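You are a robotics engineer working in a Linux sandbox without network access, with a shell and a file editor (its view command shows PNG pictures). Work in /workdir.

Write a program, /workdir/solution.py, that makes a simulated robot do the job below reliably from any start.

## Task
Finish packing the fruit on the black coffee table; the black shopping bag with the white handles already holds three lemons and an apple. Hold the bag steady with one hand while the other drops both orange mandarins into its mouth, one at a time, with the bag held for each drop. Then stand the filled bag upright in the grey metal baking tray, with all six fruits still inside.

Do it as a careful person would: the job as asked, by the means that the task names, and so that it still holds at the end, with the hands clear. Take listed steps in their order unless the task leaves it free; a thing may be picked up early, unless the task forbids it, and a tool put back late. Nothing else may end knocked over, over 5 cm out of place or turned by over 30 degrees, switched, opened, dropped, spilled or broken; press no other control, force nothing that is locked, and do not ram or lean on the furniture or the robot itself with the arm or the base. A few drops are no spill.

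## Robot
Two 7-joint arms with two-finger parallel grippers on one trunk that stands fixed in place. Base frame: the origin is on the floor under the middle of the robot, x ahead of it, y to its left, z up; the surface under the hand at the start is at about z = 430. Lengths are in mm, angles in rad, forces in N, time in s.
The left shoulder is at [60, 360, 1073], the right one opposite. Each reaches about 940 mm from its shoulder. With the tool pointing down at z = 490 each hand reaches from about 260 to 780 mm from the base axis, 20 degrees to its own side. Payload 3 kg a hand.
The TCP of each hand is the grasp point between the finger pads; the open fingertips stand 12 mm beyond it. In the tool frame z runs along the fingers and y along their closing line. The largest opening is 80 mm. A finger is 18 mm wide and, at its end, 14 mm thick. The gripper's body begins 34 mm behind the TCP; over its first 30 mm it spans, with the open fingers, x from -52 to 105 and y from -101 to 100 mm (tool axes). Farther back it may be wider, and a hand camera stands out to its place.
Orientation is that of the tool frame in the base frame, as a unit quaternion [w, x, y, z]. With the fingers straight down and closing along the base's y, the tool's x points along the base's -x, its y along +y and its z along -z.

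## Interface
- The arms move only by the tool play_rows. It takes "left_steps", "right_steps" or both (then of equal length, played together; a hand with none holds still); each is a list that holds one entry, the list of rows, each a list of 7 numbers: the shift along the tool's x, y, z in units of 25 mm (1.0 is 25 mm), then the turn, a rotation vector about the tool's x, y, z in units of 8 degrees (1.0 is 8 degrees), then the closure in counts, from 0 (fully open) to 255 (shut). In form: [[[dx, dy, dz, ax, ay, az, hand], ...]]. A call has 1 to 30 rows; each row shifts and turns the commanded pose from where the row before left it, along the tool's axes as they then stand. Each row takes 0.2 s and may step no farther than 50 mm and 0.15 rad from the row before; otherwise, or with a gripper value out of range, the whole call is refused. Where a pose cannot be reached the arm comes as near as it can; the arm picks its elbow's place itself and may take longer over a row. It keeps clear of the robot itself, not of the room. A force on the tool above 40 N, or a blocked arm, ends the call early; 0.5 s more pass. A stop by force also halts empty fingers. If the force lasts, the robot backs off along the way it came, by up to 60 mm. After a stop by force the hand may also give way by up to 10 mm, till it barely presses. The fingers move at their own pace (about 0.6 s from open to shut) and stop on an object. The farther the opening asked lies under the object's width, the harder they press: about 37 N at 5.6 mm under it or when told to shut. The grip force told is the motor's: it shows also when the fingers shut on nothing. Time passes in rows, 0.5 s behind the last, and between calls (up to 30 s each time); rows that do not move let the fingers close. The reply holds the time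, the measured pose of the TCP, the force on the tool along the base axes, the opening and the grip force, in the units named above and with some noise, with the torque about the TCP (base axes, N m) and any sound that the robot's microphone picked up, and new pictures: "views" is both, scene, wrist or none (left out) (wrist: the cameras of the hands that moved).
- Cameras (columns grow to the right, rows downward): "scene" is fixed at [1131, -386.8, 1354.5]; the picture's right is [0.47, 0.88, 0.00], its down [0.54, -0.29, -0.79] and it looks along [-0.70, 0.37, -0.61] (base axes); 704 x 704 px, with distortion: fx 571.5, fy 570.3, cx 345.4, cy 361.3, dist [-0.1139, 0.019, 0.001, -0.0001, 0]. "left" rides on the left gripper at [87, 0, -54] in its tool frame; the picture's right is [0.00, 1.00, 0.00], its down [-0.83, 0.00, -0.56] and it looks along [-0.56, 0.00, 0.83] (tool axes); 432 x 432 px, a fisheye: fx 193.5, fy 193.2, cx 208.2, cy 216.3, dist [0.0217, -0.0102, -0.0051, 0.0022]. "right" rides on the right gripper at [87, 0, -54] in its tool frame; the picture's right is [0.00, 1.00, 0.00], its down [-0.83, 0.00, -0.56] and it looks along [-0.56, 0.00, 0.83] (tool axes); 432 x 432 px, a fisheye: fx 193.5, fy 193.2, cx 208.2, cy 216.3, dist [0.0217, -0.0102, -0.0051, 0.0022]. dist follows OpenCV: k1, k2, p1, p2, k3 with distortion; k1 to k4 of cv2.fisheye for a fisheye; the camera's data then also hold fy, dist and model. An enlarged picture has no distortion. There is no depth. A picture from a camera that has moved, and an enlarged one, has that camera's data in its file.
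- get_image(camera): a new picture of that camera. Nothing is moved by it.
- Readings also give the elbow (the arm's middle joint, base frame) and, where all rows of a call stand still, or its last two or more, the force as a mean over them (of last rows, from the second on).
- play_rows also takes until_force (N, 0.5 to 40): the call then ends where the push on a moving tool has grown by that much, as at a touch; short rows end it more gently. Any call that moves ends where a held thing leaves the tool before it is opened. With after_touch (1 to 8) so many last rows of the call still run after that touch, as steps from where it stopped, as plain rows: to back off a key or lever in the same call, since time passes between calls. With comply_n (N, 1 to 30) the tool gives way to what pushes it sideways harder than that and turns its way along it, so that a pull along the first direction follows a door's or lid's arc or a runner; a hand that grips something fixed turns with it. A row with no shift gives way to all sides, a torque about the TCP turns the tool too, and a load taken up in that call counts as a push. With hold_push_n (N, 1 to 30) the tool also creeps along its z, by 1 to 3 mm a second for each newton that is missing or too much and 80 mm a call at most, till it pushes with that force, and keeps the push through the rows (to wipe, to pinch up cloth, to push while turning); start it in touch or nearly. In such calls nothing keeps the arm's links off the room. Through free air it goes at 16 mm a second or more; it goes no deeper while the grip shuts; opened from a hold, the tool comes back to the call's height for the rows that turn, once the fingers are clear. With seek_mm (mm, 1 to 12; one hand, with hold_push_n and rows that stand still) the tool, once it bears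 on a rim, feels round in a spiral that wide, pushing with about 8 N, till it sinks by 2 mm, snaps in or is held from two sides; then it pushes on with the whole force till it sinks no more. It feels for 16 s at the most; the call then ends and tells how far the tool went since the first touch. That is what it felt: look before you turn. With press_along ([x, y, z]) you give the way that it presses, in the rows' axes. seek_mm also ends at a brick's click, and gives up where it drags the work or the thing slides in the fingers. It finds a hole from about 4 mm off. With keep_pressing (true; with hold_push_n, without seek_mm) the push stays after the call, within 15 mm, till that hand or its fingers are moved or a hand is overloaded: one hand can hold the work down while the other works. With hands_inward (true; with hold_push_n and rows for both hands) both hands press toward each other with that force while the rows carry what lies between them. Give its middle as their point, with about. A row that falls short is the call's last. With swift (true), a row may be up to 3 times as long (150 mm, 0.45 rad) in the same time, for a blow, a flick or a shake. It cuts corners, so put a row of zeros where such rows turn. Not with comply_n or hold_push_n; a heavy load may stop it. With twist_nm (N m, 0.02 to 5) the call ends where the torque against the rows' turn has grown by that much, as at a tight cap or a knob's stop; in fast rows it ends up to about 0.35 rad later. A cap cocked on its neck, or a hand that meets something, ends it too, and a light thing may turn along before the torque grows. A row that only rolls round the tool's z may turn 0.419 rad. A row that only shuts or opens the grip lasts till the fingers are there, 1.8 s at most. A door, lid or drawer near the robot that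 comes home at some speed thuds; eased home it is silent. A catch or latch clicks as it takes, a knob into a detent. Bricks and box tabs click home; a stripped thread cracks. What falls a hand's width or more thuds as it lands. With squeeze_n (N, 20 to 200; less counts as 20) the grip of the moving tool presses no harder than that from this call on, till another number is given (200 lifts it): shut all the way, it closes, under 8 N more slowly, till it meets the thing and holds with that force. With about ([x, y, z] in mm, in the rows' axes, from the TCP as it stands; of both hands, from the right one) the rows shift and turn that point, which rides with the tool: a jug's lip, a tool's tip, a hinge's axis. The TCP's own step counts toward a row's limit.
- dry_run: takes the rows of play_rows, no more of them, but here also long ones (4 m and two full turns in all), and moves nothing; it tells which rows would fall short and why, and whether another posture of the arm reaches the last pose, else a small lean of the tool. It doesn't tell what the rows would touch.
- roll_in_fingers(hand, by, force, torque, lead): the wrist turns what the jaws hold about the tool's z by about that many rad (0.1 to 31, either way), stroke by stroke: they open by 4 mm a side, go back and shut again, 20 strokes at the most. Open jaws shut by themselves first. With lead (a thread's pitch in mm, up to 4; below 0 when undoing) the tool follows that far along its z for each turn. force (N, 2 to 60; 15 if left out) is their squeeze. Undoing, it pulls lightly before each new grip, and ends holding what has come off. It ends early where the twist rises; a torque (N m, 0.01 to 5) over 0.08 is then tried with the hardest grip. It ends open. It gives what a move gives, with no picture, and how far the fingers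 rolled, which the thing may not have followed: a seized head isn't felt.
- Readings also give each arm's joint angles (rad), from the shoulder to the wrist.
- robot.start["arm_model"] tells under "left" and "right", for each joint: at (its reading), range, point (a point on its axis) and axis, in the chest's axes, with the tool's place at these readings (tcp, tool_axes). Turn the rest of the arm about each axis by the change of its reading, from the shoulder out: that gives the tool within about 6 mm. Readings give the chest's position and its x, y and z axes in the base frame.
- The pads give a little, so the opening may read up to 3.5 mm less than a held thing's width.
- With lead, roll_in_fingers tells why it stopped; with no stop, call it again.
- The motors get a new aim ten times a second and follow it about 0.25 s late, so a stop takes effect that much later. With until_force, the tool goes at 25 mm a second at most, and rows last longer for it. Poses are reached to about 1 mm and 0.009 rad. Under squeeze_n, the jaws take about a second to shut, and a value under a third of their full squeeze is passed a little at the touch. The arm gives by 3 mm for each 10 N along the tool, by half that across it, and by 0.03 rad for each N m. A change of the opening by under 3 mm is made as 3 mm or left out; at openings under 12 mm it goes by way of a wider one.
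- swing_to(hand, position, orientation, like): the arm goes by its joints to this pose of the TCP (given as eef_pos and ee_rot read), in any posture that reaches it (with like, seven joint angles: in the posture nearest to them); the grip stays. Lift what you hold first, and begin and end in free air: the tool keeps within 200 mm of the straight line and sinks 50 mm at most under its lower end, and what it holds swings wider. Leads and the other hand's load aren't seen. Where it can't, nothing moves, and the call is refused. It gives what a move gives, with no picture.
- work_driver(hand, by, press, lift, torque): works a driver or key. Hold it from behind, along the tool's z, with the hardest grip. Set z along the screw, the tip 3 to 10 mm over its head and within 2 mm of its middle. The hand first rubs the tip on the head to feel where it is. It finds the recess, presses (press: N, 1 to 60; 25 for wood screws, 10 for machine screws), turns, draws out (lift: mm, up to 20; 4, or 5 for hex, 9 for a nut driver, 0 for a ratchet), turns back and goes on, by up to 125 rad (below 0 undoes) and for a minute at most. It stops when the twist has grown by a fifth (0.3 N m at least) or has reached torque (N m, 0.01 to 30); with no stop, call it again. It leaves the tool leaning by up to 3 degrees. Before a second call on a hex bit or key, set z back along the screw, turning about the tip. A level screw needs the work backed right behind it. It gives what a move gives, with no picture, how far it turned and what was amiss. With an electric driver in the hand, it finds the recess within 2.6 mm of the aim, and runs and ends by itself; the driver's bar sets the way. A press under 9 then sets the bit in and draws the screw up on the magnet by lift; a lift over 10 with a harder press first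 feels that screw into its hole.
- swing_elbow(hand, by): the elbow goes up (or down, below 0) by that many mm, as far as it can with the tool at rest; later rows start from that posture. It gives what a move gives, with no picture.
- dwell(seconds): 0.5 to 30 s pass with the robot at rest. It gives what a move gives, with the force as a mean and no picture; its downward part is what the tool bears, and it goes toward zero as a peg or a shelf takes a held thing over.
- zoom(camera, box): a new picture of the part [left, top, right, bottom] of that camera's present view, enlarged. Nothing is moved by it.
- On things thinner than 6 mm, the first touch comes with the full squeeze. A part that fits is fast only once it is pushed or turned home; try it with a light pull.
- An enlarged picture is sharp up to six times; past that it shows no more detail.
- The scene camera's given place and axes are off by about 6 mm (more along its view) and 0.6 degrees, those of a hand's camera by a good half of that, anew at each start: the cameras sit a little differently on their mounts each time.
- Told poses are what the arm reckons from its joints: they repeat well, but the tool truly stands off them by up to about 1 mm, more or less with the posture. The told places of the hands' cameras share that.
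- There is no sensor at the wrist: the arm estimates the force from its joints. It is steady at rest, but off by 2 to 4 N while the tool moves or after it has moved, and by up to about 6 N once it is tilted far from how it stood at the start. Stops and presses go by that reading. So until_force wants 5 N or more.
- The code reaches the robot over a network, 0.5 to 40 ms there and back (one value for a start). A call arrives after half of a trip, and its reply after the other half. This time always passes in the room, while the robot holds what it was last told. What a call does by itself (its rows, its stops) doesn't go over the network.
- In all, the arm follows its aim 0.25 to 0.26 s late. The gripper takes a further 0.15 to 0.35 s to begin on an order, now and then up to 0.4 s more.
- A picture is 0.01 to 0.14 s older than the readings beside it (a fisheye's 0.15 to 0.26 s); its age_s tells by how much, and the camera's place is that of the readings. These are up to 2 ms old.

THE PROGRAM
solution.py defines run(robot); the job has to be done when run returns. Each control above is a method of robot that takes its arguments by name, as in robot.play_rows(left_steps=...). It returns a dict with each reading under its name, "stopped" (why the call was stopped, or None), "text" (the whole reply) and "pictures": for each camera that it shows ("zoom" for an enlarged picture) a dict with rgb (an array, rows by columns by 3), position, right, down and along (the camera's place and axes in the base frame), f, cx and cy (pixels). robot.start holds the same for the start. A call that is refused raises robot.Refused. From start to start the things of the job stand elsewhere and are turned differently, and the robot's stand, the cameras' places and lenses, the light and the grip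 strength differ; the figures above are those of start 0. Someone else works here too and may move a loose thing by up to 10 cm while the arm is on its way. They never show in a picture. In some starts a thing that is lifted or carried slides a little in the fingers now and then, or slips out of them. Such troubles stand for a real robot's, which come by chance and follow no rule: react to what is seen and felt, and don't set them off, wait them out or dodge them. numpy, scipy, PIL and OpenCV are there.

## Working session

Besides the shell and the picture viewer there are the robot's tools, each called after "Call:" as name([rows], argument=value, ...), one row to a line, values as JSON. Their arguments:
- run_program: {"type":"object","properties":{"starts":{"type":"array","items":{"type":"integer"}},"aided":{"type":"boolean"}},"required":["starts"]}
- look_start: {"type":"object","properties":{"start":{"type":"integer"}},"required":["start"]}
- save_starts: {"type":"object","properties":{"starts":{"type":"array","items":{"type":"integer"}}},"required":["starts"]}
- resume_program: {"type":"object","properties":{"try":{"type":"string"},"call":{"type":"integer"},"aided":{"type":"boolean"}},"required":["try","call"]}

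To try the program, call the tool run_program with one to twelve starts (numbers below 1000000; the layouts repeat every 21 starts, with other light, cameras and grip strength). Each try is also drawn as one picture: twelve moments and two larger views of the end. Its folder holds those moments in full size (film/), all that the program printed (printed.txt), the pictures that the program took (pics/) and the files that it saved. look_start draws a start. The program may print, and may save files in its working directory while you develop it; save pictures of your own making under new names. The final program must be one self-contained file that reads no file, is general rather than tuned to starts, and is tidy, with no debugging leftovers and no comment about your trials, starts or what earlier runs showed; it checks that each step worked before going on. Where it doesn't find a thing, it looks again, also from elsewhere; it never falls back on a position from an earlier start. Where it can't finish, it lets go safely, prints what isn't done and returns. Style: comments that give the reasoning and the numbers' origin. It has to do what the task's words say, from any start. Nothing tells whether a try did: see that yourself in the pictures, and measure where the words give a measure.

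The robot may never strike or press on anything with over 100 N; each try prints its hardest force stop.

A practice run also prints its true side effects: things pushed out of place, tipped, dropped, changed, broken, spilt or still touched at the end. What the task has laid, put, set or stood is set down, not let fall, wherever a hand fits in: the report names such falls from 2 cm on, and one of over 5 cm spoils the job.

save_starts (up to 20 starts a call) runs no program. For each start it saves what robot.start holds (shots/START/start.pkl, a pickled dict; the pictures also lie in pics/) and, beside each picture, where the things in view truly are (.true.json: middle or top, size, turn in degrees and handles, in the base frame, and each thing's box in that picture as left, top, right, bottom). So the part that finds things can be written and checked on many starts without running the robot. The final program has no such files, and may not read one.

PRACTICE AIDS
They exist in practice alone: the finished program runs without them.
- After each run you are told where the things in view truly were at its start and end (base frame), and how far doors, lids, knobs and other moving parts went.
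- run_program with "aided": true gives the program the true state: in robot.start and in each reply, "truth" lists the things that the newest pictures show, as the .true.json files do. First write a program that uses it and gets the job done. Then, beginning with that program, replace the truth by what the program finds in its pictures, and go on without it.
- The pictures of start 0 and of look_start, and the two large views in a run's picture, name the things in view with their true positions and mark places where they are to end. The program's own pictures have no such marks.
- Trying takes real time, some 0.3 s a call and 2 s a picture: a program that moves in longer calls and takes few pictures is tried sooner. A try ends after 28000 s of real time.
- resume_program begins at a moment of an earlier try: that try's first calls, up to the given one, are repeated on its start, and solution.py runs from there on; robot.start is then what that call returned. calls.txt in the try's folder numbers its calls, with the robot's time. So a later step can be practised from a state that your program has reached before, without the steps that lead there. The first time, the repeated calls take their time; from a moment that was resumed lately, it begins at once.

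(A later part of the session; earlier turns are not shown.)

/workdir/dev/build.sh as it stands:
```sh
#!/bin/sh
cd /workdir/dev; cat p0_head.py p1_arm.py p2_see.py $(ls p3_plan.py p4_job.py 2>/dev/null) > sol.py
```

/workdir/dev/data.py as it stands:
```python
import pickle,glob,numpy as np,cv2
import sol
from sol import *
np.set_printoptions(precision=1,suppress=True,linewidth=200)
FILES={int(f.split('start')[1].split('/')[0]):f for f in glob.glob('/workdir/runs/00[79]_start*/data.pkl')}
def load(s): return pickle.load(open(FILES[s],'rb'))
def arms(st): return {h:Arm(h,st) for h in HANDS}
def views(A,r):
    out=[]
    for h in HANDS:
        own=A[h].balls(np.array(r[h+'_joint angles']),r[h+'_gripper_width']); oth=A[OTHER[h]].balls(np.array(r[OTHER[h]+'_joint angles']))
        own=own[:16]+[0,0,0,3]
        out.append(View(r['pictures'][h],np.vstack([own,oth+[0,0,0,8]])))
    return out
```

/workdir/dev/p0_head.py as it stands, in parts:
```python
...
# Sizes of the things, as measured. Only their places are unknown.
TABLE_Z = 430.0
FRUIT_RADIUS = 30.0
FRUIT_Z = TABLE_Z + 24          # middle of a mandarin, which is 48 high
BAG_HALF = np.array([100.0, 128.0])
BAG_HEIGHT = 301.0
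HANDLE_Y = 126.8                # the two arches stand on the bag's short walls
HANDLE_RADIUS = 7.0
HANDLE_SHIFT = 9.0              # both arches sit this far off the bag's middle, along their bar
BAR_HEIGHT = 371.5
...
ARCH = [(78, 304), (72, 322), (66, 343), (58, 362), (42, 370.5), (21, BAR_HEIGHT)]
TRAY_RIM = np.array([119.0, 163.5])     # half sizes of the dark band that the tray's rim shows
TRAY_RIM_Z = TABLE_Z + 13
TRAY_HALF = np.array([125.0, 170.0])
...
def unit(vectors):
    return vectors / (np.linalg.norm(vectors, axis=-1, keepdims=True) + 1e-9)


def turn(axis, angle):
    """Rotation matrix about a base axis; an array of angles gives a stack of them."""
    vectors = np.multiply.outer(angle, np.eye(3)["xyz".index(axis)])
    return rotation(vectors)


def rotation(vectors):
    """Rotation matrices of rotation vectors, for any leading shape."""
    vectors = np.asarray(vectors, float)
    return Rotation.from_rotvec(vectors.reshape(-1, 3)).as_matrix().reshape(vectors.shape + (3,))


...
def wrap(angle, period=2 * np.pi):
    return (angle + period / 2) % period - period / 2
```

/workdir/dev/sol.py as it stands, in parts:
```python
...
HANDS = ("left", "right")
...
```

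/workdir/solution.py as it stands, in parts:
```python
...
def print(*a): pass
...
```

View /workdir/dev/v.png

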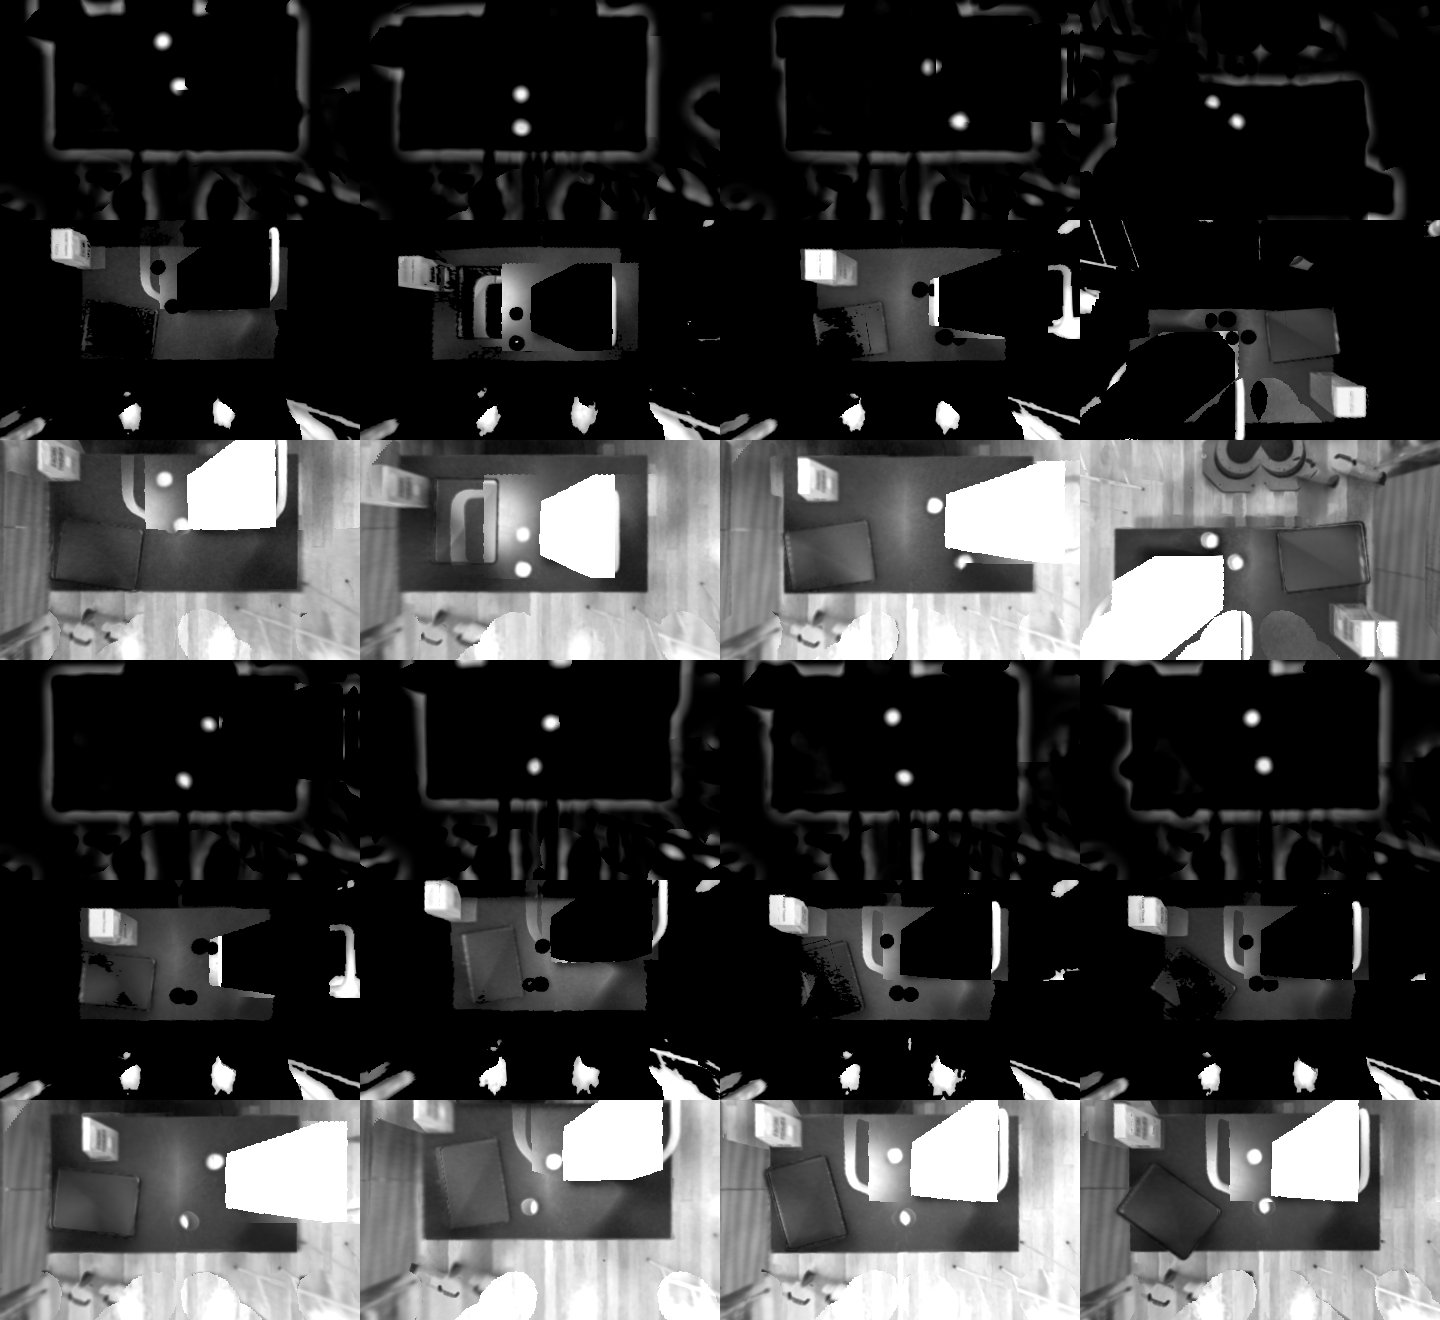

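```bash
cd /workdir/dev; python3 - <<'E'
s=open('p0_head.py').read()
s=s.replace("TABLE_Z = 430.0\n","TABLE_Z = 430.0\nTABLE_HALF = np.array([275.0, 450.0])\nCLUTTER_HEIGHT = 135.0          # the tissue box, the tallest other thing on the table\n")
open('p0_head.py','w').write(s)
E
cat > p2_see.py <<'E'

# ---------------------------------------------------------------- seeing

class View:
    """A fisheye picture of a hand camera, and which of its pixels the robot itself leaves free."""

    def __init__(self, picture, hiding_balls):
        self.eye = np.array(picture["position"], float)
        self.axes = np.array([picture[name] for name in ("right", "down", "along")], float)
        self.focal = np.array([picture["f"], picture["fy"]])
        self.centre = np.array([picture["cx"], picture["cy"]])
        self.lens = np.array(picture["dist"], float)
        red, green, blue = cv2.split(cv2.GaussianBlur(picture["rgb"].astype(np.float32), (0, 0), 0.6))
        # Ratios and logarithms ignore the exposure; the offsets keep the grain of black from counting.
        self.maps = {
            "white": np.log(np.maximum(1.5 * blue - 0.5 * red, 0) + 30),    # wood counts as dark
            "dark": -2 * np.log((red + green + blue) / 3 + 10),
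            "warm": np.clip((red - blue) / (red + blue + 30) * 6 - 0.7, 0, 1),  # fruit and wood are 1
            "pale": (blue > 0.7 * red) & (blue > 110),
        }
        height, width = red.shape
        self.free = np.zeros((height, width), np.uint8)
        cv2.circle(self.free, (width // 2, height // 2), width // 2 - 3, 1, -1)
        angles = np.linspace(0, 2 * np.pi, 12, endpoint=False)
        for *middle, radius in hiding_balls:
            if (middle - self.eye) @ self.axes[2] > 0:
                circle = np.c_[np.cos(angles), np.sin(angles)] @ self.across(middle)
                self.cover(self.free, middle + radius * circle)

    def across(self, point):
        """Two directions at right angles to the line of sight to a point."""
        return np.linalg.svd([point - self.eye])[2][1:]

    def project(self, points):
        local = (points - self.eye) @ self.axes.T
        radius = np.hypot(local[..., 0], local[..., 1]) + 1e-9
        angle = np.arctan2(radius, local[..., 2])
        # The lens formula holds within the picture only, which ends at about 1.1 rad.
        bent = angle * np.polyval(np.r_[self.lens[::-1], 1], np.minimum(angle, 1.3) ** 2)
        return (self.centre + self.focal * local[..., :2] * (bent / radius)[..., None]).astype(np.float32)

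    def cover(self, mask, points):
        """Clear the mask over the outline of a convex body."""
        cv2.fillConvexPoly(mask, cv2.convexHull(self.project(points).astype(np.int32)), 0)

    def sample(self, name, points, bag=None):
        """A measure at a 2-d array of points; nan where the robot, or the bag if given, hides them."""
        free = self.free.copy()
        for part in BAG_PARTS if bag else ():
            self.cover(free, bag.to_base(part))
        image = np.where(free > 0, self.maps[name], np.nan).astype(np.float32)
        return cv2.remap(image, self.project(points), None, cv2.INTER_LINEAR, borderValue=np.nan)


class Placed:
    """A thing's pose: x, y and z of the middle of its foot, its turn, and its lean about x and y."""

    def __init__(self, pose):
        self.pose = np.array(pose, float)
        self.foot, self.yaw, self.lean = self.pose[:3], self.pose[3], np.hypot(*self.pose[4:])
        self.frame = rotation([*self.pose[4:], 0]) @ turn("z", self.yaw)

    def to_base(self, points):
        return np.asarray(points) @ self.frame.T + self.foot

    def to_own(self, points):
        return (points - self.foot) @ self.frame

    def shifted(self, along_x):
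        return Placed([*self.to_base([along_x, 0, 0]), *self.pose[3:]])

    def reversed(self):
        return Placed(self.pose + [0, 0, 0, np.pi, 0, 0])

    def outside(self, points, half):
        """How far points lie outside a rectangle about the foot, seen from above (inside: below 0)."""
        beyond = np.abs(self.to_own(points)[..., :2]) - half
        return np.linalg.norm(np.maximum(beyond, 0), axis=-1) + np.minimum(beyond.max(-1), 0)


def wire(*lines):
    """Middles and directions of the pieces of some polylines."""
    lines = [np.array(line, float) for line in lines]
    return (np.vstack([(line[1:] + line[:-1]) / 2 for line in lines]),
            np.vstack([unit(np.diff(line, axis=0)) for line in lines]))


def outline(half, height, pieces=8, corner=0.0):
    """The sides of a level rectangle as polylines, long ones first, stopping short of its corners."""
    x, y = half
    return ([np.linspace((side * x, corner - y, height), (side * x, y - corner, height), pieces + 1)
             for side in (-1, 1)]
            + [np.linspace((corner - x, side * y, height), (x - corner, side * y, height), pieces + 1)
               for side in (-1, 1)])


ARCHES = [np.array([(HANDLE_SHIFT + u, side * HANDLE_Y, z) for u, z in
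                    [(-u, z) for u, z in ARCH] + [(0, BAR_HEIGHT)] + ARCH[::-1]]) for side in (-1, 1)]
HANDLE_WIRE = wire(*ARCHES)
TRAY_WIRE = wire(*outline(TRAY_RIM, TRAY_RIM_HEIGHT, 10, 16))
# Convex parts that hide what lies behind the bag, grown by what its pose may be off.
BAG_PARTS = [np.vstack(outline(BAG_HALF + 4, 0) + outline(BAG_HALF + 4, BAG_HEIGHT + 3))] + [
    np.vstack([arch + 11 * way for way in np.vstack([np.eye(3), -np.eye(3)])]) for arch in ARCHES]

CELL = 4.0
# Ground plan of all that the hands can reach.
GRID = np.stack(np.meshgrid(np.arange(120, 1080, CELL), np.arange(-720, 720, CELL), indexing="ij"), -1)


def level(height):
    """The ground plan's points at a height over the table."""
    return np.dstack([GRID, np.full(GRID.shape[:2], TABLE_Z + height)])


def disc(radius, hole=-1):
    span = np.arange(-int(radius / CELL), int(radius / CELL) + 1) * CELL
    distance = np.hypot(*np.meshgrid(span, span))
    return ((distance <= radius) & (distance > hole)).astype(np.uint8)


def mean_of_seen(stack, unseen):
    seen = np.isfinite(stack)
    return np.where(seen.any(0), np.nansum(stack, 0) / np.maximum(seen.sum(0), 1), unseen)


def search(plans, points):
    """The few level poses at which a model's points, each on its own ground plan, gather the most."""
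    margin = int(np.abs(points[:, :2]).max() * 1.5 / CELL)
    padded = [np.pad(plan.astype(np.float32), margin) for plan in plans]
    rows, columns = GRID.shape[:2]
    found = []
    for yaw in np.radians(np.arange(-90, 90, 3)):
        cells = np.round(points @ turn("z", yaw).T / CELL).astype(int) + margin
        score = sum(plan[i:i + rows, j:j + columns] for (i, j, _), plan in zip(cells, padded))
        best = np.unravel_index(score.argmax(), score.shape)
        found.append((score[best], [*GRID[best], TABLE_Z, yaw, 0, 0]))
    poses = []
    for _, pose in sorted(found, reverse=True):
        if all(np.hypot(pose[0] - other[0], pose[1] - other[1]) > 25 for other in poses):
            poses.append(pose)
    return [Placed(pose) for pose in poses[:4]]


def search_wire(views, name, points, width, bag=None):
    """Poses at which a wire model lies on lines of a measure that are thinner than twice `width`."""
    heights = np.round(points[:, 2] / 5) * 5
    lines = {}
    for height in set(heights):
        stack = []
        for view in views:
            plan = view.sample(name, level(height), bag)
            thin = cv2.morphologyEx(np.nan_to_num(plan, nan=-20), cv2.MORPH_TOPHAT, disc(width))
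            stack.append(np.where(np.isfinite(plan), np.minimum(thin, 0.8), np.nan))
        lines[height] = cv2.GaussianBlur(mean_of_seen(np.array(stack), 0.0), (0, 0), 0.8)
    return search([lines[height] for height in heights], points)


Fit = namedtuple("Fit", "placed share visible")


def fit_wire(views, name, model, half_width, guess, spread, bag=None):
    """Move a wire model onto the middles of the lines that it shows as; `spread` ties it to the guess.

    Gives the pose, the share of the model's visible pieces that met a line, and their number.
    """
    points, directions = model
    placed = guess
    for reach in (12, 7, 5, 5):
        span = np.arange(-reach - half_width - 2, reach + half_width + 3)
        middles = placed.to_base(points)
        normals, lines, weights = [], [], []
        for view in views:
            normal = unit(np.cross(directions @ placed.frame.T, middles - view.eye))
            profile = view.sample(name, middles[:, None] + span[:, None] * normal[:, None], bag)
            slope = profile[:, 4:] - profile[:, :-4]
            # A line needs both its edges: a rise before its middle and a fall behind it.
            rise, fall = slope[:, :-2 * half_width], -slope[:, 2 * half_width:]
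            lines.append(np.sqrt(np.maximum(rise, 0) * np.maximum(fall, 0)))
            normals.append(normal)
            weights.append(250 / np.maximum(np.linalg.norm(middles - view.eye, axis=1), 200))
        seen = np.isfinite(np.array(lines)[..., reach])
        normals, lines = np.array(normals), np.nan_to_num(lines)
        offsets, strengths = lines.argmax(-1) - reach, lines.max(-1) * seen
        weights = np.array(weights) ** 2 * np.minimum(strengths / 0.3, 1)

        def residuals(pose):
            misses = (normals * (Placed(pose).to_base(points) - middles)).sum(-1) - offsets
            return np.r_[(weights * np.arcsinh(misses / 2)).ravel(), (pose - guess.pose) / spread]

        placed = Placed(least_squares(residuals, placed.pose, x_scale=spread, max_nfev=15).x)
    met = (strengths > 0.08) & (np.abs(offsets) < reach)
    visible = seen.any(0).sum()
    return Fit(placed, met.any(0).sum() / max(visible, 1), visible)


def good(fit, least_visible):
    """Chance lines meet up to two thirds of a model's pieces; the real thing meets nearly all."""
    return fit.share >= 0.8 and fit.visible >= least_visible


def fit_bag(views, guess):
    """Fit the handles. Shading fakes a lean of up to 2 deg, so only more than that is believed."""
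    fit = fit_wire(views, "white", HANDLE_WIRE, int(HANDLE_RADIUS), guess, [30, 30, 8, 0.3, 0.04, 0.04])
    if fit.placed.lean > np.radians(2.5):
        return fit
    top = fit.placed.to_base([0, 0, BAR_HEIGHT])
    upright = Placed([top[0], top[1], top[2] - BAR_HEIGHT, fit.placed.yaw, 0, 0])
    return fit_wire(views, "white", HANDLE_WIRE, int(HANDLE_RADIUS), upright, [30, 30, 8, 0.3, 1e-4, 1e-4])


def find_bag(views):
    """The bag from its white handles, or None. It may be the wrong way round: see rim_evidence."""
    guesses = search_wire(views, "white", HANDLE_WIRE[0] - [HANDLE_SHIFT, 0, 0], 16)
    fits = [fit_bag(views, guess.shifted(-HANDLE_SHIFT)) for guess in guesses]
    fit = max(fits, key=lambda fit: fit.share ** 2 * fit.visible)
    return fit.placed if good(fit, 14) else None


def other_way_round(bag):
    """The other pose of the bag that has its handles in the same place."""
    return bag.shifted(2 * HANDLE_SHIFT).reversed()


def rim_evidence(views, bag):
    """How clearly the rims of both long walls show as edges where this pose puts them."""
    evidence = 0
    for view, rim in itertools.product(views, outline(BAG_HALF - 3, BAG_HEIGHT, 24, 28)[:2]):
        across = np.outer(np.arange(-7, 8), [1, 0, 0])
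        profile = mean_of_seen(view.sample("dark", bag.to_base(rim[:, None] + across)), np.nan)
        bend = np.abs(profile[6:] + profile[:-6] - 2 * profile[3:-3]).max()
        # Grain alone bends the profile by about 0.02, a rim by 0.2 or more; a hidden one is undecided.
        evidence += np.log(np.clip(np.nan_to_num(bend, nan=0.06), 0.02, 0.2))
    return evidence


def fit_tray(views, guess, bag):
    level_guess = Placed([*guess.foot[:2], TABLE_Z, guess.yaw, 0, 0])
    # The height is left free by what a camera may be off along its view.
    return fit_wire(views, "dark", TRAY_WIRE, 4, level_guess, [30, 30, 6, 0.3, 1e-4, 1e-4], bag)


def find_tray(views, bag):
    """The tray from the dark band of its rim, or None; its long side lies along its y."""
    fits = [fit_tray(views, guess, bag) for guess in search_wire(views, "dark", TRAY_WIRE[0], 12, bag)]
    fit = max(fits, key=lambda fit: fit.share ** 3 * fit.visible)
    return fit.placed if good(fit, 20) else None


def find_table(views, bag):
    """The table top: a rectangle of its size with wooden floor just outside it and none inside."""
    wood = mean_of_seen(np.array([view.sample("warm", level(0), bag) for view in views]), 0.5) - 0.5
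    outer, inner = (wire(*outline(TABLE_HALF + band, 0))[0] for band in (12, -12))
    return search([wood] * len(outer) + [-wood] * len(inner), np.vstack([outer, inner]))[0]


def find_clutter(views, table, bag, tray):
    """Distance plan to pale things on the table. A lamp's glare is pale from one place only."""
    plans = np.array([view.sample("pale", level(CLUTTER_HEIGHT - 35), bag) for view in views])
    pale = (np.nansum(plans, 0) > 1.5) & (mean_of_seen(plans, 0) > 0.7)
    pale &= (table.outside(level(0), TABLE_HALF) < 30) & (tray.outside(level(0), TRAY_HALF) > 0)
    pale = cv2.morphologyEx(pale.astype(np.uint8), cv2.MORPH_CLOSE, disc(12))
    pale = cv2.morphologyEx(pale, cv2.MORPH_OPEN, disc(20))
    return np.minimum(cv2.distanceTransform(1 - pale, cv2.DIST_L2, 5), 100) * CELL


def centre_fruit(view, guess, bag):
    """The middle of the mandarin near a guess, or None unless a patch of its size shows whole."""
    span = np.arange(-48, 49, 1.5)
    flat = np.stack(np.meshgrid(span, span), -1)
    radius = np.linalg.norm(flat, axis=-1)
    middle = np.array(guess, float)
    for _ in range(6):
        across = view.across(middle)
        patch = view.sample("warm", middle + flat @ across, bag)
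        blob = (patch > 0.5) & (radius < 36)
        if not blob.any():
            return None
        sight = middle + flat[blob].mean(0) @ across - view.eye
        middle = view.eye + sight * (FRUIT_Z - view.eye[2]) / sight[2]
    size = np.sqrt(blob.sum() / np.pi) * 1.5
    whole = np.isfinite(patch[radius < 27]).mean() > 0.9
    alone = mean_of_seen(patch[(radius > 39) & (radius < 48)], 1) < 0.45
    return middle if whole and alone and 23 < size < 35 else None


def find_mandarins(views, table, bag):
    """Middles of the warm, round patches on the table, each from the nearest view that shows it whole."""
    inner, ring = (kernel / kernel.sum() for kernel in (disc(20), disc(68, 48)))
    on_table = table.outside(level(0), TABLE_HALF) < -10
    sightings = []
    for view in views:
        plan = np.nan_to_num(view.sample("warm", level(FRUIT_Z - TABLE_Z), bag))
        score = (cv2.filter2D(plan, -1, inner) - cv2.filter2D(plan, -1, ring)) * on_table
        while score.max() > 0.45:
            peak = GRID[np.unravel_index(score.argmax(), score.shape)]
            score[np.linalg.norm(GRID - peak, axis=-1) < 45] = 0
            middle = centre_fruit(view, [*peak, FRUIT_Z], bag)
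            if middle is not None:
                sightings.append((np.linalg.norm(middle - view.eye), middle))
    found = []
    for _, middle in sorted(sightings, key=lambda sighting: sighting[0]):
        if all(np.linalg.norm(middle - other) > 40 for other in found):
            found.append(middle)
    return found

E
sed -i 's/TRAY_RIM_Z = TABLE_Z + 13/TRAY_RIM_HEIGHT = 13.0/' p0_head.py
./build.sh; cat > tsee.py <<'E'
from data import *
import time,warnings,sys
ims=[]
for s in sorted(FILES):
    d=load(s); A=arms(d['start']); T=d['T']; tb=T['shopping bag'][0]; tt=T['baking sheet'][0]; tm=np.array([t['centre'] for t in T['mandarin']])
    for k in('survey','near'):
        t=time.time(); V=views(A,d[k]); b=find_bag(V)
        o=f'{s} {k[0]} '
        if b is None: print(o,'NO BAG'); continue
        if abs(wrap(b.yaw-np.radians(tb['yaw'])))>1: b=other_way_round(b)
        e=rim_evidence(V,b)-rim_evidence(V,other_way_round(b))
        o+=f"bag {b.foot-[*tb['centre'][:2],430]} {np.degrees(wrap(b.yaw-np.radians(tb['yaw']))):.1f} {np.degrees(b.lean):.0f} e{e:.1f}"
        tr=find_tray(V,b)
        if tr is None: o+=f' NO TRAY'; tr=Placed([*tt['centre'],np.radians(tt['yaw']+90),0,0])
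        else: o+=f" | tray {tr.foot[:2]-tt['centre'][:2]} {np.degrees(wrap(tr.yaw+np.pi/2-np.radians(tt['yaw']),np.pi)):.1f}"
        ta=find_table(V,b); o+=f" | tab {ta.foot[:2]} {np.degrees(ta.yaw):.0f}"
        m=find_mandarins(V,ta,b); o+=' | m '+' '.join('%.0f'%np.linalg.norm(tm-x,axis=1).min() for x in m)
        c=find_clutter(V,ta,b,tr); n,lab,st,ce=cv2.connectedComponentsWithStats((c==0).astype(np.uint8))
        o+=' | c '+' '.join('(%d,%d %dx%d)'%(120+4*ce[i][1],-720+4*ce[i][0],st[i][3]*4,st[i][2]*4) for i in range(1,n))
        print(o,'%.1f'%(time.time()-t))
E
python3 tsee.py
```

```text
0 s bag [-1.7 -4.   3.6] 0.4 0 e5.7 NO TRAY | tab [444.  20.] 0 | m 10 9 | c (236,-429 132x64) 1.5
0 n bag [-2.6 -3.   0.5] 0.3 0 e2.0 | tray [2.6 5.2] 0.2 | tab [448. -60.] 0 | m 5 7 148 178 214 359 | c (219,-457 120x128) 1.4
1 s bag [0.6 0.2 4.3] 0.1 0 e2.4 | tray [-2.8 -0.8] -0.7 | tab [452.  28.] 0 | m 1 2 | c (353,-417 128x80) 1.7
1 n bag [-1.1  0.5  5.3] 0.2 0 e1.9 | tray [ 3.  -2.2] -0.2 | tab [452.  84.] 0 | m 7 14 | c  1.5
2 s bag [ 1.6 -2.8 10.2] -0.3 0 e6.6 | tray [-7.   1.6] -0.3 | tab [448. -72.] 0 | m 7 6 | c (302,-327 152x192) 1.6
2 n bag [ 0.7 -3.2  9.5] -0.1 0 e0.0 | tray [-5.1  0.3] -0.1 | tab [452. -68.] 0 | m 5 4 | c (293,-352 132x144) 1.5
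3 s bag [-0.1 -0.7  6.9] 0.0 0 e5.3 | tray [-1.4 -5.8] 0.2 | tab [404.  20.] 0 | m 5 | c (343,-429 128x64) 1.4
3 n bag [-1.5 -0.2  6.9] -0.4 0 e2.3 | tray [ 4.9 -3.9] 0.2 | tab [408. -60.] 0 | m 6 8 248 220 308 | c  1.3
4 s bag [0.2 0.4 5.6] 0.3 0 e5.7 | tray [-2.7  3. ] -0.3 | tab [448. -24.] 0 | m 4 4 | c  1.2
4 n bag [-1.6  0.5  6.6] 0.1 0 e1.8 | tray [-1.5  2.9] 0.1 | tab [ 452. -108.] 0 | m 2 298 503 | c (344,-503 84x48) 1.3
5 s bag [-1.8  1.   2.7] 0.1 0 e6.9 | tray [-3.1  0.7] -0.4 | tab [448.  -4.] 0 | m 7 7 | c (299,-300 140x180) 1.5
5 n bag [-2.8  1.7  1.5] -0.1 0 e0.2 | tray [-1.4  2.1] -0.4 | tab [448.  -4.] 0 | m 1 2 519 203 208 244 272 289 | c (289,-314 128x128) 1.4
6 s bag [ 0.5 -0.7  4.1] 0.1 0 e6.5 | tray [ 1.8 -1.6] 0.5 | tab [452. -60.] 0 | m 6 4 | c (303,-336 144x152) 1.3
6 n bag [-1.2  0.2  5. ] 0.2 0 e0.0 | tray [ 3.1 -2.6] 0.2 | tab [456. -64.] 0 | m 4 6 302 360 182 177 204 233 282 | c (296,-349 128x140) 1.4
7 s bag [3.4 4.5 1.7] 0.0 0 e5.6 | tray [2.7 2.8] 0.4 | tab [452.  -4.] 0 | m 6 8 | c (303,-315 144x140) 1.4
7 n bag [2.1 4.4 0. ] 0.1 0 e0.0 | tray [ 3.  -0.2] 0.5 | tab [452.  80.] 0 | m 3 230 9 211 214 | c (300,-321 128x128) 1.4
8 s bag [-1.6 -2.8 -2. ] -0.3 0 e7.6 | tray [-3.6  4.2] 0.8 | tab [744. -32.] 0 | m 8 7 441 | c (843,354 132x136) 1.4
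8 n bag [ 0.5 -2.7 -2.4] -0.0 0 e3.8 | tray [-3.4  4. ] 0.6 | tab [744. -44.] 0 | m 5 3 | c (826,345 104x128) 1.3
9 s bag [ 1.  -1.7  2.3] -0.1 0 e0.6 | tray [-5.1 -1.5] -0.3 | tab [448. -20.] 0 | m 7 5 | c (342,-406 128x140) 1.2
9 n bag [ 1.4 -1.9  1.2] 0.3 0 e2.3 | tray [-6.2 -2. ] 0.1 | tab [452. -16.] 0 | m 7 4 169 492 | c (344,-414 128x156) 1.4
10 s bag [ 2.8 -5.1  0.1] -0.2 0 e6.6 NO TRAY | tab [448. -68.] 0 | m 9 | c (294,-304 132x124) 1.1
10 n bag [ 1.3 -4.6 -0.7] 0.2 0 e0.0 | tray [-4.8 -0.9] -0.0 | tab [456. -68.] 0 | m 469 7 8 146 223 | c (301,-295 128x116) 1.0
11 s bag [-7.2 -1.4 -0.9] 0.5 0 e1.2 | tray [ 1.2 -3.1] -0.0 | tab [444.  16.] 0 | m 4 | c (350,-430 108x68) 1.1
11 n bag [-6.8 -2.4 -0.1] 0.6 0 e1.8 | tray [ 4.4 -2.2] -0.1 | tab [444. -56.] 0 | m 11 329 374 410 460 498 251 274 298 362 | c (392,-445 64x84) 1.4
12 s bag [ 3.1 -4.1  1.9] 0.0 0 e7.0 | tray [ 0.9 -4.9] -0.3 | tab [456. -72.] 0 | m 6 7 | c (299,-411 136x136) 1.3
12 n bag [ 0.1 -3.4 -0.6] 0.0 0 e0.0 | tray [ 7.4 -2.2] -0.2 | tab [460. -60.] 0 | m 8 347 13 155 169 193 275 | c (294,-410 128x136) 1.4
13 s bag [ 1.7 -1.7  5.2] 0.3 0 e2.6 | tray [0.7 5.6] -0.2 | tab [400. -16.] 0 | m 8 5 | c (202,-392 156x144) 1.4
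13 n bag [-2.8 -2.   4.3] 0.4 0 e3.3 | tray [2.  4.8] -0.2 | tab [404. -24.] 0 | m 8 354 2 367 427 254 280 195 233 | c (189,-401 136x152) (684,190 56x76) 1.3
14 s bag [ 2.6 -1.8 -0.9] -0.5 0 e6.4 | tray [-3.3  6.2] -0.4 | tab [448.  -8.] 0 | m 2 7 | c (298,-340 140x140) 1.5
14 n bag [ 0.9 -1.3 -2.8] -0.3 0 e0.0 | tray [-4.   1.2] -0.3 | tab [444.  -8.] 0 | m 6 5 261 261 282 305 | c (294,-345 128x144) 1.3
15 s bag [0.8 2.6 6.7] 0.3 0 e6.9 | tray [-0.5  0.5] 0.3 | tab [452. -12.] 0 | m 4 4 | c (299,-330 136x124) 1.3
15 n bag [-1.2  3.4  6. ] 0.1 0 e0.0 | tray [ 2.3 -0.1] 0.2 | tab [452.  -8.] 0 | m 4 9 172 203 | c (294,-333 128x132) 1.2
16 s bag [-0.5 -0.5  2. ] 0.3 0 e7.1 | tray [ 1.4 -1. ] 0.1 | tab [452. -24.] 0 | m 3 2 | c (340,-477 96x52) 1.1
16 n bag [-2.5 -0.8  3.7] 0.3 0 e2.0 | tray [ 0.6 -0.3] 0.3 | tab [ 456. -120.] 0 | m 3 390 117 343 369 253 | c (350,-517 120x96) 1.1
17 s bag [ 2.3 -1.4  0.4] -0.2 0 e7.9 | tray [-7.  -3.6] 0.2 | tab [448.  24.] 0 | m 7 5 | c (261,-414 144x84) 1.0
17 n bag [-0.6 -2.3 -0.9] 0.4 0 e2.3 | tray [-0.2 -3.3] 0.2 | tab [452. -68.] 0 | m 507 384 328 4 4 150 184 307 | c (253,-457 128x136) 1.5
18 s bag [-0.8 -1.6  1.9] 0.4 0 e2.6 | tray [ 0.1 -0.6] -0.2 | tab [400. -16.] 0 | m 6 3 | c (218,-399 148x140) 1.7
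18 n bag [-3.9 -1.   2.3] 0.3 0 e2.5 | tray [ 1.1 -0.3] -0.0 | tab [408. -20.] 0 | m 353 503 389 4 13 171 210 225 314 | c (211,-405 128x132) 1.8
19 s bag [-2.6  1.5 -0.2] -0.3 0 e7.3 | tray [-5.4 -3.8] 0.1 | tab [444.  28.] 0 | m 2 9 | c (260,-421 136x64) 1.5
19 n bag [-3.3  2.2 -0.8] 0.2 0 e2.2 | tray [-5.7 -3. ] 0.3 | tab [444. -64.] 0 | m 385 313 9 9 194 213 307 | c (249,-451 128x140) 1.5
20 s bag [ 5.4 -3.6 -2.8] -0.4 0 e5.5 | tray [-2.5 -3.1] -0.3 | tab [452. -64.] 0 | m 4 4 | c (300,-392 132x128) 1.6
20 n bag [ 4.6 -3.7 -2.5] -0.3 0 e0.0 | tray [-3.  -2.7] -0.1 | tab [456. -64.] 0 | m 5 7 381 242 429 333 362 | c (334,-384 48x52) 1.6
21 s bag [ 0.7 -4.2  3. ] -0.5 0 e7.2 | tray [-6.8 -3. ] 0.1 | tab [448.  20.] 0 | m 5 7 | c (237,-420 148x88) 1.5
21 n bag [-1.3 -3.6  2.1] 0.3 0 e2.3 | tray [-5.8 -3.2] 0.2 | tab [444. -64.] 0 | m 6 6 264 141 186 356 | c (224,-460 124x136) 1.6
22 s bag [0.3 3.6 0.9] 0.0 0 e0.3 NO TRAY | tab [452.  32.] 0 | m 3 4 | c (348,-421 112x56) 1.5
22 n bag [ 0.   3.2 -0.9] 0.3 0 e2.1 | tray [-0.5 -3.1] -0.3 | tab [452.  68.] 0 | m 5 4 | c  1.4
29 s bag [-3.3 -1.   5.1] 2.3 0 e2.7 | tray [-4.1 -5.3] -0.2 | tab [740. -36.] 0 | m 5 2 428 444 | c (846,349 124x132) 1.7
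29 n bag [ 0.8 -0.3  1.8] -0.0 0 e3.7 | tray [-4.1 -3.6] -0.9 | tab [744. -36.] 0 | m 6 15 | c (823,338 96x120) 1.5
```

```bash
cd /workdir/dev; cat > t5.py <<'E'
from data import *
ims=[];good_=[]
for s in sorted(FILES):
    d=load(s); A=arms(d['start']); T=d['T']; tm=np.array([t['centre'] for t in T['mandarin']])
    V=views(A,d['survey']); b=find_bag(V)
    wood = mean_of_seen(np.array([view.sample("warm", level(0), b) for view in V]), 0.5)
    r=np.nonzero(wood[int((690 if s%21!=8 else 600)-120)//4-15]<0.5)[0]
    if s in(0,4,7,8,13): print(s,GRID[0,r.min(),1],GRID[0,r.max(),1])
    for k in('survey','near'):
      V=views(A,d[k]); ta=find_table(V,b)
      for v,h in zip(V,HANDS):
        for m in find_mandarins([v],ta,b):
            span=np.arange(-64,64,1.5); flat=np.stack(np.meshgrid(span,span),-1)
            im=cv2.remap(d[k]['pictures'][h]['rgb'],v.project(m+flat@v.across(m)),None,1)
            (ims if np.linalg.norm(tm-m,axis=1).min()>40 else good_).append(im)
print(len(ims),len(good_))
ims=ims[:80]+[ims[0]*0]*(80-len(ims[:80]))+good_[:100]
cv2.imwrite('v.png',np.vstack([np.hstack(ims[i:i+20]) for i in range(0,180,20)])[...,::-1])
E
python3 t5.py
```

```text
0 -508.0 472.0
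4 -564.0 716.0
7 -456.0 532.0
8 -576.0 416.0
13 -460.0 528.0
98 99Traceback (most recent call last):
  File "/workdir/dev/t5.py", line 18, in <module>
    cv2.imwrite('v.png',np.vstack([np.hstack(ims[i:i+20]) for i in range(0,180,20)])[...,::-1])
                        ~~~~~~~~~^^^^^^^^^^^^^^^^^^^^^^^^^^^^^^^^^^^^^^^^^^^^^^^^^^^
    return _nx.concatenate(arrs, 0, dtype=dtype, casting=casting)
           ~~~~~~~~~~~~~~~^^^^^^^^^^^^^^^^^^^^^^^^^^^^^^^^^^^^^^^
ValueError: all the input array dimensions except for the concatenation axis must match exactly, but along dimension 1, the array at index 0 has size 1720 and the array at index 8 has size 1634
```

View /workdir/dev/v.png

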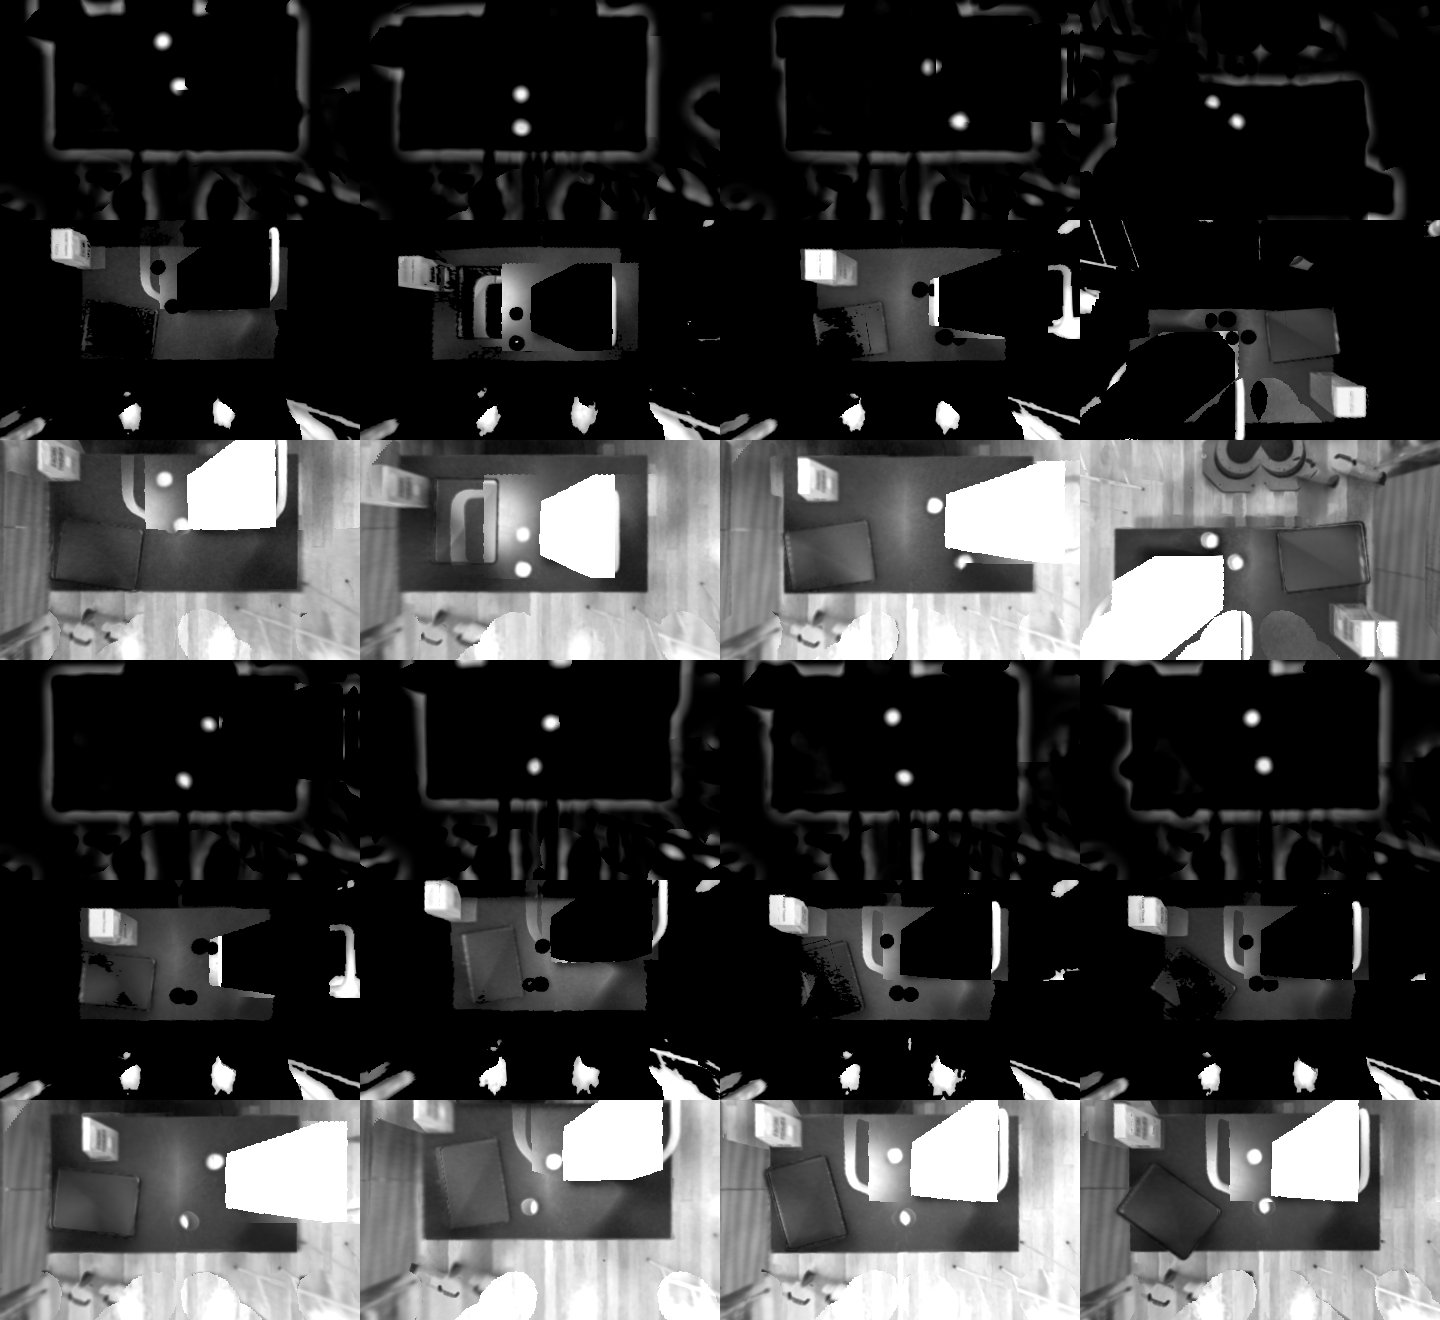

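```bash
cd /workdir/dev; sed -i 's/\[275.0, 450.0\]/[275.0, 494.0]/' p0_head.py; ./build.sh; sed -i 's/+good_\[:100\]/+(good_*2)[:100]/' t5.py; python3 t5.py
```

```text
0 -508.0 472.0
4 -564.0 716.0
7 -456.0 532.0
8 -576.0 416.0
13 -460.0 528.0
92 99
```

View /workdir/dev/v.png

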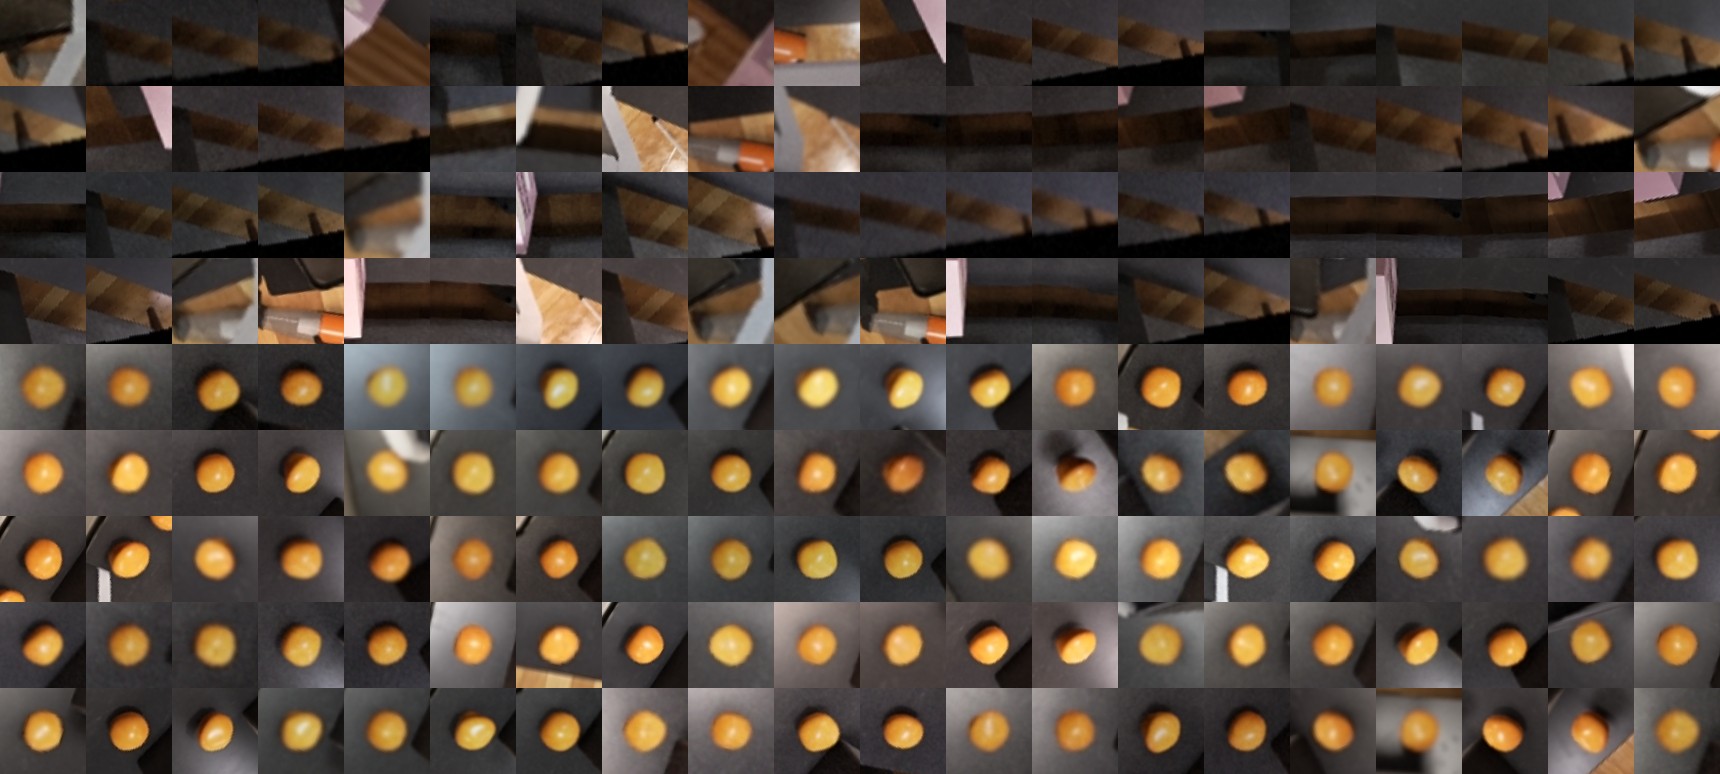

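```bash
cd /workdir/dev; python3 - <<'E'
s=open('p2_see.py').read()
s=s.replace("""    alone = mean_of_seen(patch[(radius > 39) & (radius < 48)], 1) < 0.45
    return middle if whole and alone and 23 < size < 35 else None""","""    filled = mean_of_seen(patch[radius < 22], 0) > 0.85
    # A strip of floor runs on through the ring; a second mandarin fills a fifth of it at most.
    alone = mean_of_seen(patch[(radius > 38) & (radius < 46)], 1) < 0.25
    return middle if whole and filled and alone and 23 < size < 35 else None""")
s=s.replace("            if middle is not None:\n                sightings","            if middle is not None and table.outside(middle, TABLE_HALF) < 0:\n                sightings")
open('p2_see.py','w').write(s)
E
./build.sh; python3 tsee.py | sed 's/bag.*| tab/tab/'
```

```text
0 s tab [440. -20.] 0 | m 10 9 | c (236,-448 136x120) 1.1
0 n tab [448. -20.] 0 | m 5 7 | c (219,-457 120x128) 1.7
1 s tab [456. -20.] 0 | m 2 | c (354,-452 132x148) 1.6
1 n tab [456. -24.] 0 | m 14 | c (354,-454 128x128) 1.5
2 s tab [448. -32.] 0 | m 7 6 | c (302,-327 152x192) 1.6
2 n tab [452. -28.] 0 | m 5 4 | c (293,-352 132x144) 1.6
3 s tab [404. -24.] 0 | m 5 | c (342,-463 128x136) 1.4
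3 n tab [408. -20.] 0 | m 6 8 220 | c  1.5
4 s tab [448. -68.] 0 | m 4 4 | c (316,-509 120x96) 1.3
4 n tab [452. -68.] 0 | m 2 | c (344,-503 84x48) 1.7
5 s tab [448.  32.] 0 | m 7 7 | c (299,-300 140x180) 1.7
5 n tab [444.  36.] 0 | m 1 2 203 | c (289,-314 128x128) 1.7
6 s tab [452. -24.] 0 | m 6 4 | c (303,-336 144x152) 1.2
6 n tab [456. -20.] 0 | m 4 6 391 182 | c (296,-349 128x140) 1.4
7 s tab [452.  32.] 0 | m 6 8 | c (303,-315 144x140) 1.4
7 n tab [452.  32.] 0 | m 3 9 | c (300,-321 128x128) 1.6
8 s tab [744. -80.] 0 | m 8 7 | c (843,354 132x136) 1.1
8 n tab [744. -88.] 0 | m 5 3 | c (826,345 104x128) 1.0
9 s tab [448.  28.] 0 | m 7 5 | c (342,-406 128x140) 1.0
9 n tab [452.  32.] 0 | m 7 4 | c (344,-414 128x156) 1.6
10 s tab [448. -28.] 0 | m 9 | c (294,-304 132x124) 1.2
10 n tab [452. -28.] 0 | m 7 8 | c (301,-295 128x116) 1.2
11 s tab [448. -20.] 0 | m 4 | c (354,-456 120x124) 1.7
11 n tab [448. -24.] 0 | m 11 | c (392,-445 64x84) 1.1
12 s tab [456. -28.] 0 | m 6 7 | c (299,-411 136x136) 1.7
12 n tab [456. -20.] 0 | m 8 13 155 | c (294,-410 128x136) 1.8
13 s tab [400.  28.] 0 | m 8 5 | c (202,-392 156x144) 1.5
13 n tab [400.  24.] 0 | m 8 2 | c (189,-401 136x152) (681,185 52x64) 1.7
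14 s tab [448.  32.] 0 | m 2 7 | c (298,-340 140x140) 1.4
14 n tab [444.  36.] 0 | m 6 5 | c (294,-345 128x144) 1.8
15 s tab [452.  32.] 0 | m 4 4 | c (299,-330 136x124) 1.6
15 n tab [452.  36.] 0 | m 4 9 | c (294,-333 128x132) 1.5
16 s tab [452. -72.] 0 | m 3 2 | c (341,-511 124x120) 1.7
16 n tab [452. -72.] 0 | m 3 | c (350,-517 120x96) 1.8
17 s tab [448. -16.] 0 | m 7 5 | c (260,-443 144x156) 1.6
17 n tab [452. -24.] 0 | m 4 4 | c (253,-457 128x136) 1.8
18 s tab [404.  28.] 0 | m 6 3 | c (218,-399 148x140) 1.4
18 n tab [404.  20.] 0 | m 4 13 171 315 | c (211,-405 128x132) 1.8
19 s tab [448. -20.] 0 | m 2 9 | c (259,-453 140x144) 1.6
19 n tab [444. -24.] 0 | m 9 9 | c (249,-451 128x140) 1.5
20 s tab [452. -20.] 0 | m 4 4 | c (300,-392 132x128) 1.7
20 n tab [456. -24.] 0 | m 5 7 | c (334,-384 48x52) 1.4
21 s tab [444. -20.] 0 | m 5 7 | c (239,-441 148x152) 1.2
21 n tab [448. -24.] 0 | m 6 6 141 | c (224,-460 124x136) 1.7
22 s tab [452. -16.] 0 | m 3 4 | c (352,-460 124x136) 1.3
22 n tab [452. -24.] 0 | m 5 4 | c (357,-423 124x64) 1.6
29 s tab [744. -80.] 0 | m 5 2 | c (846,349 124x132) 1.7
29 n tab [744. -76.] 0 | m 6 15 | c (823,338 96x120) 1.4
```

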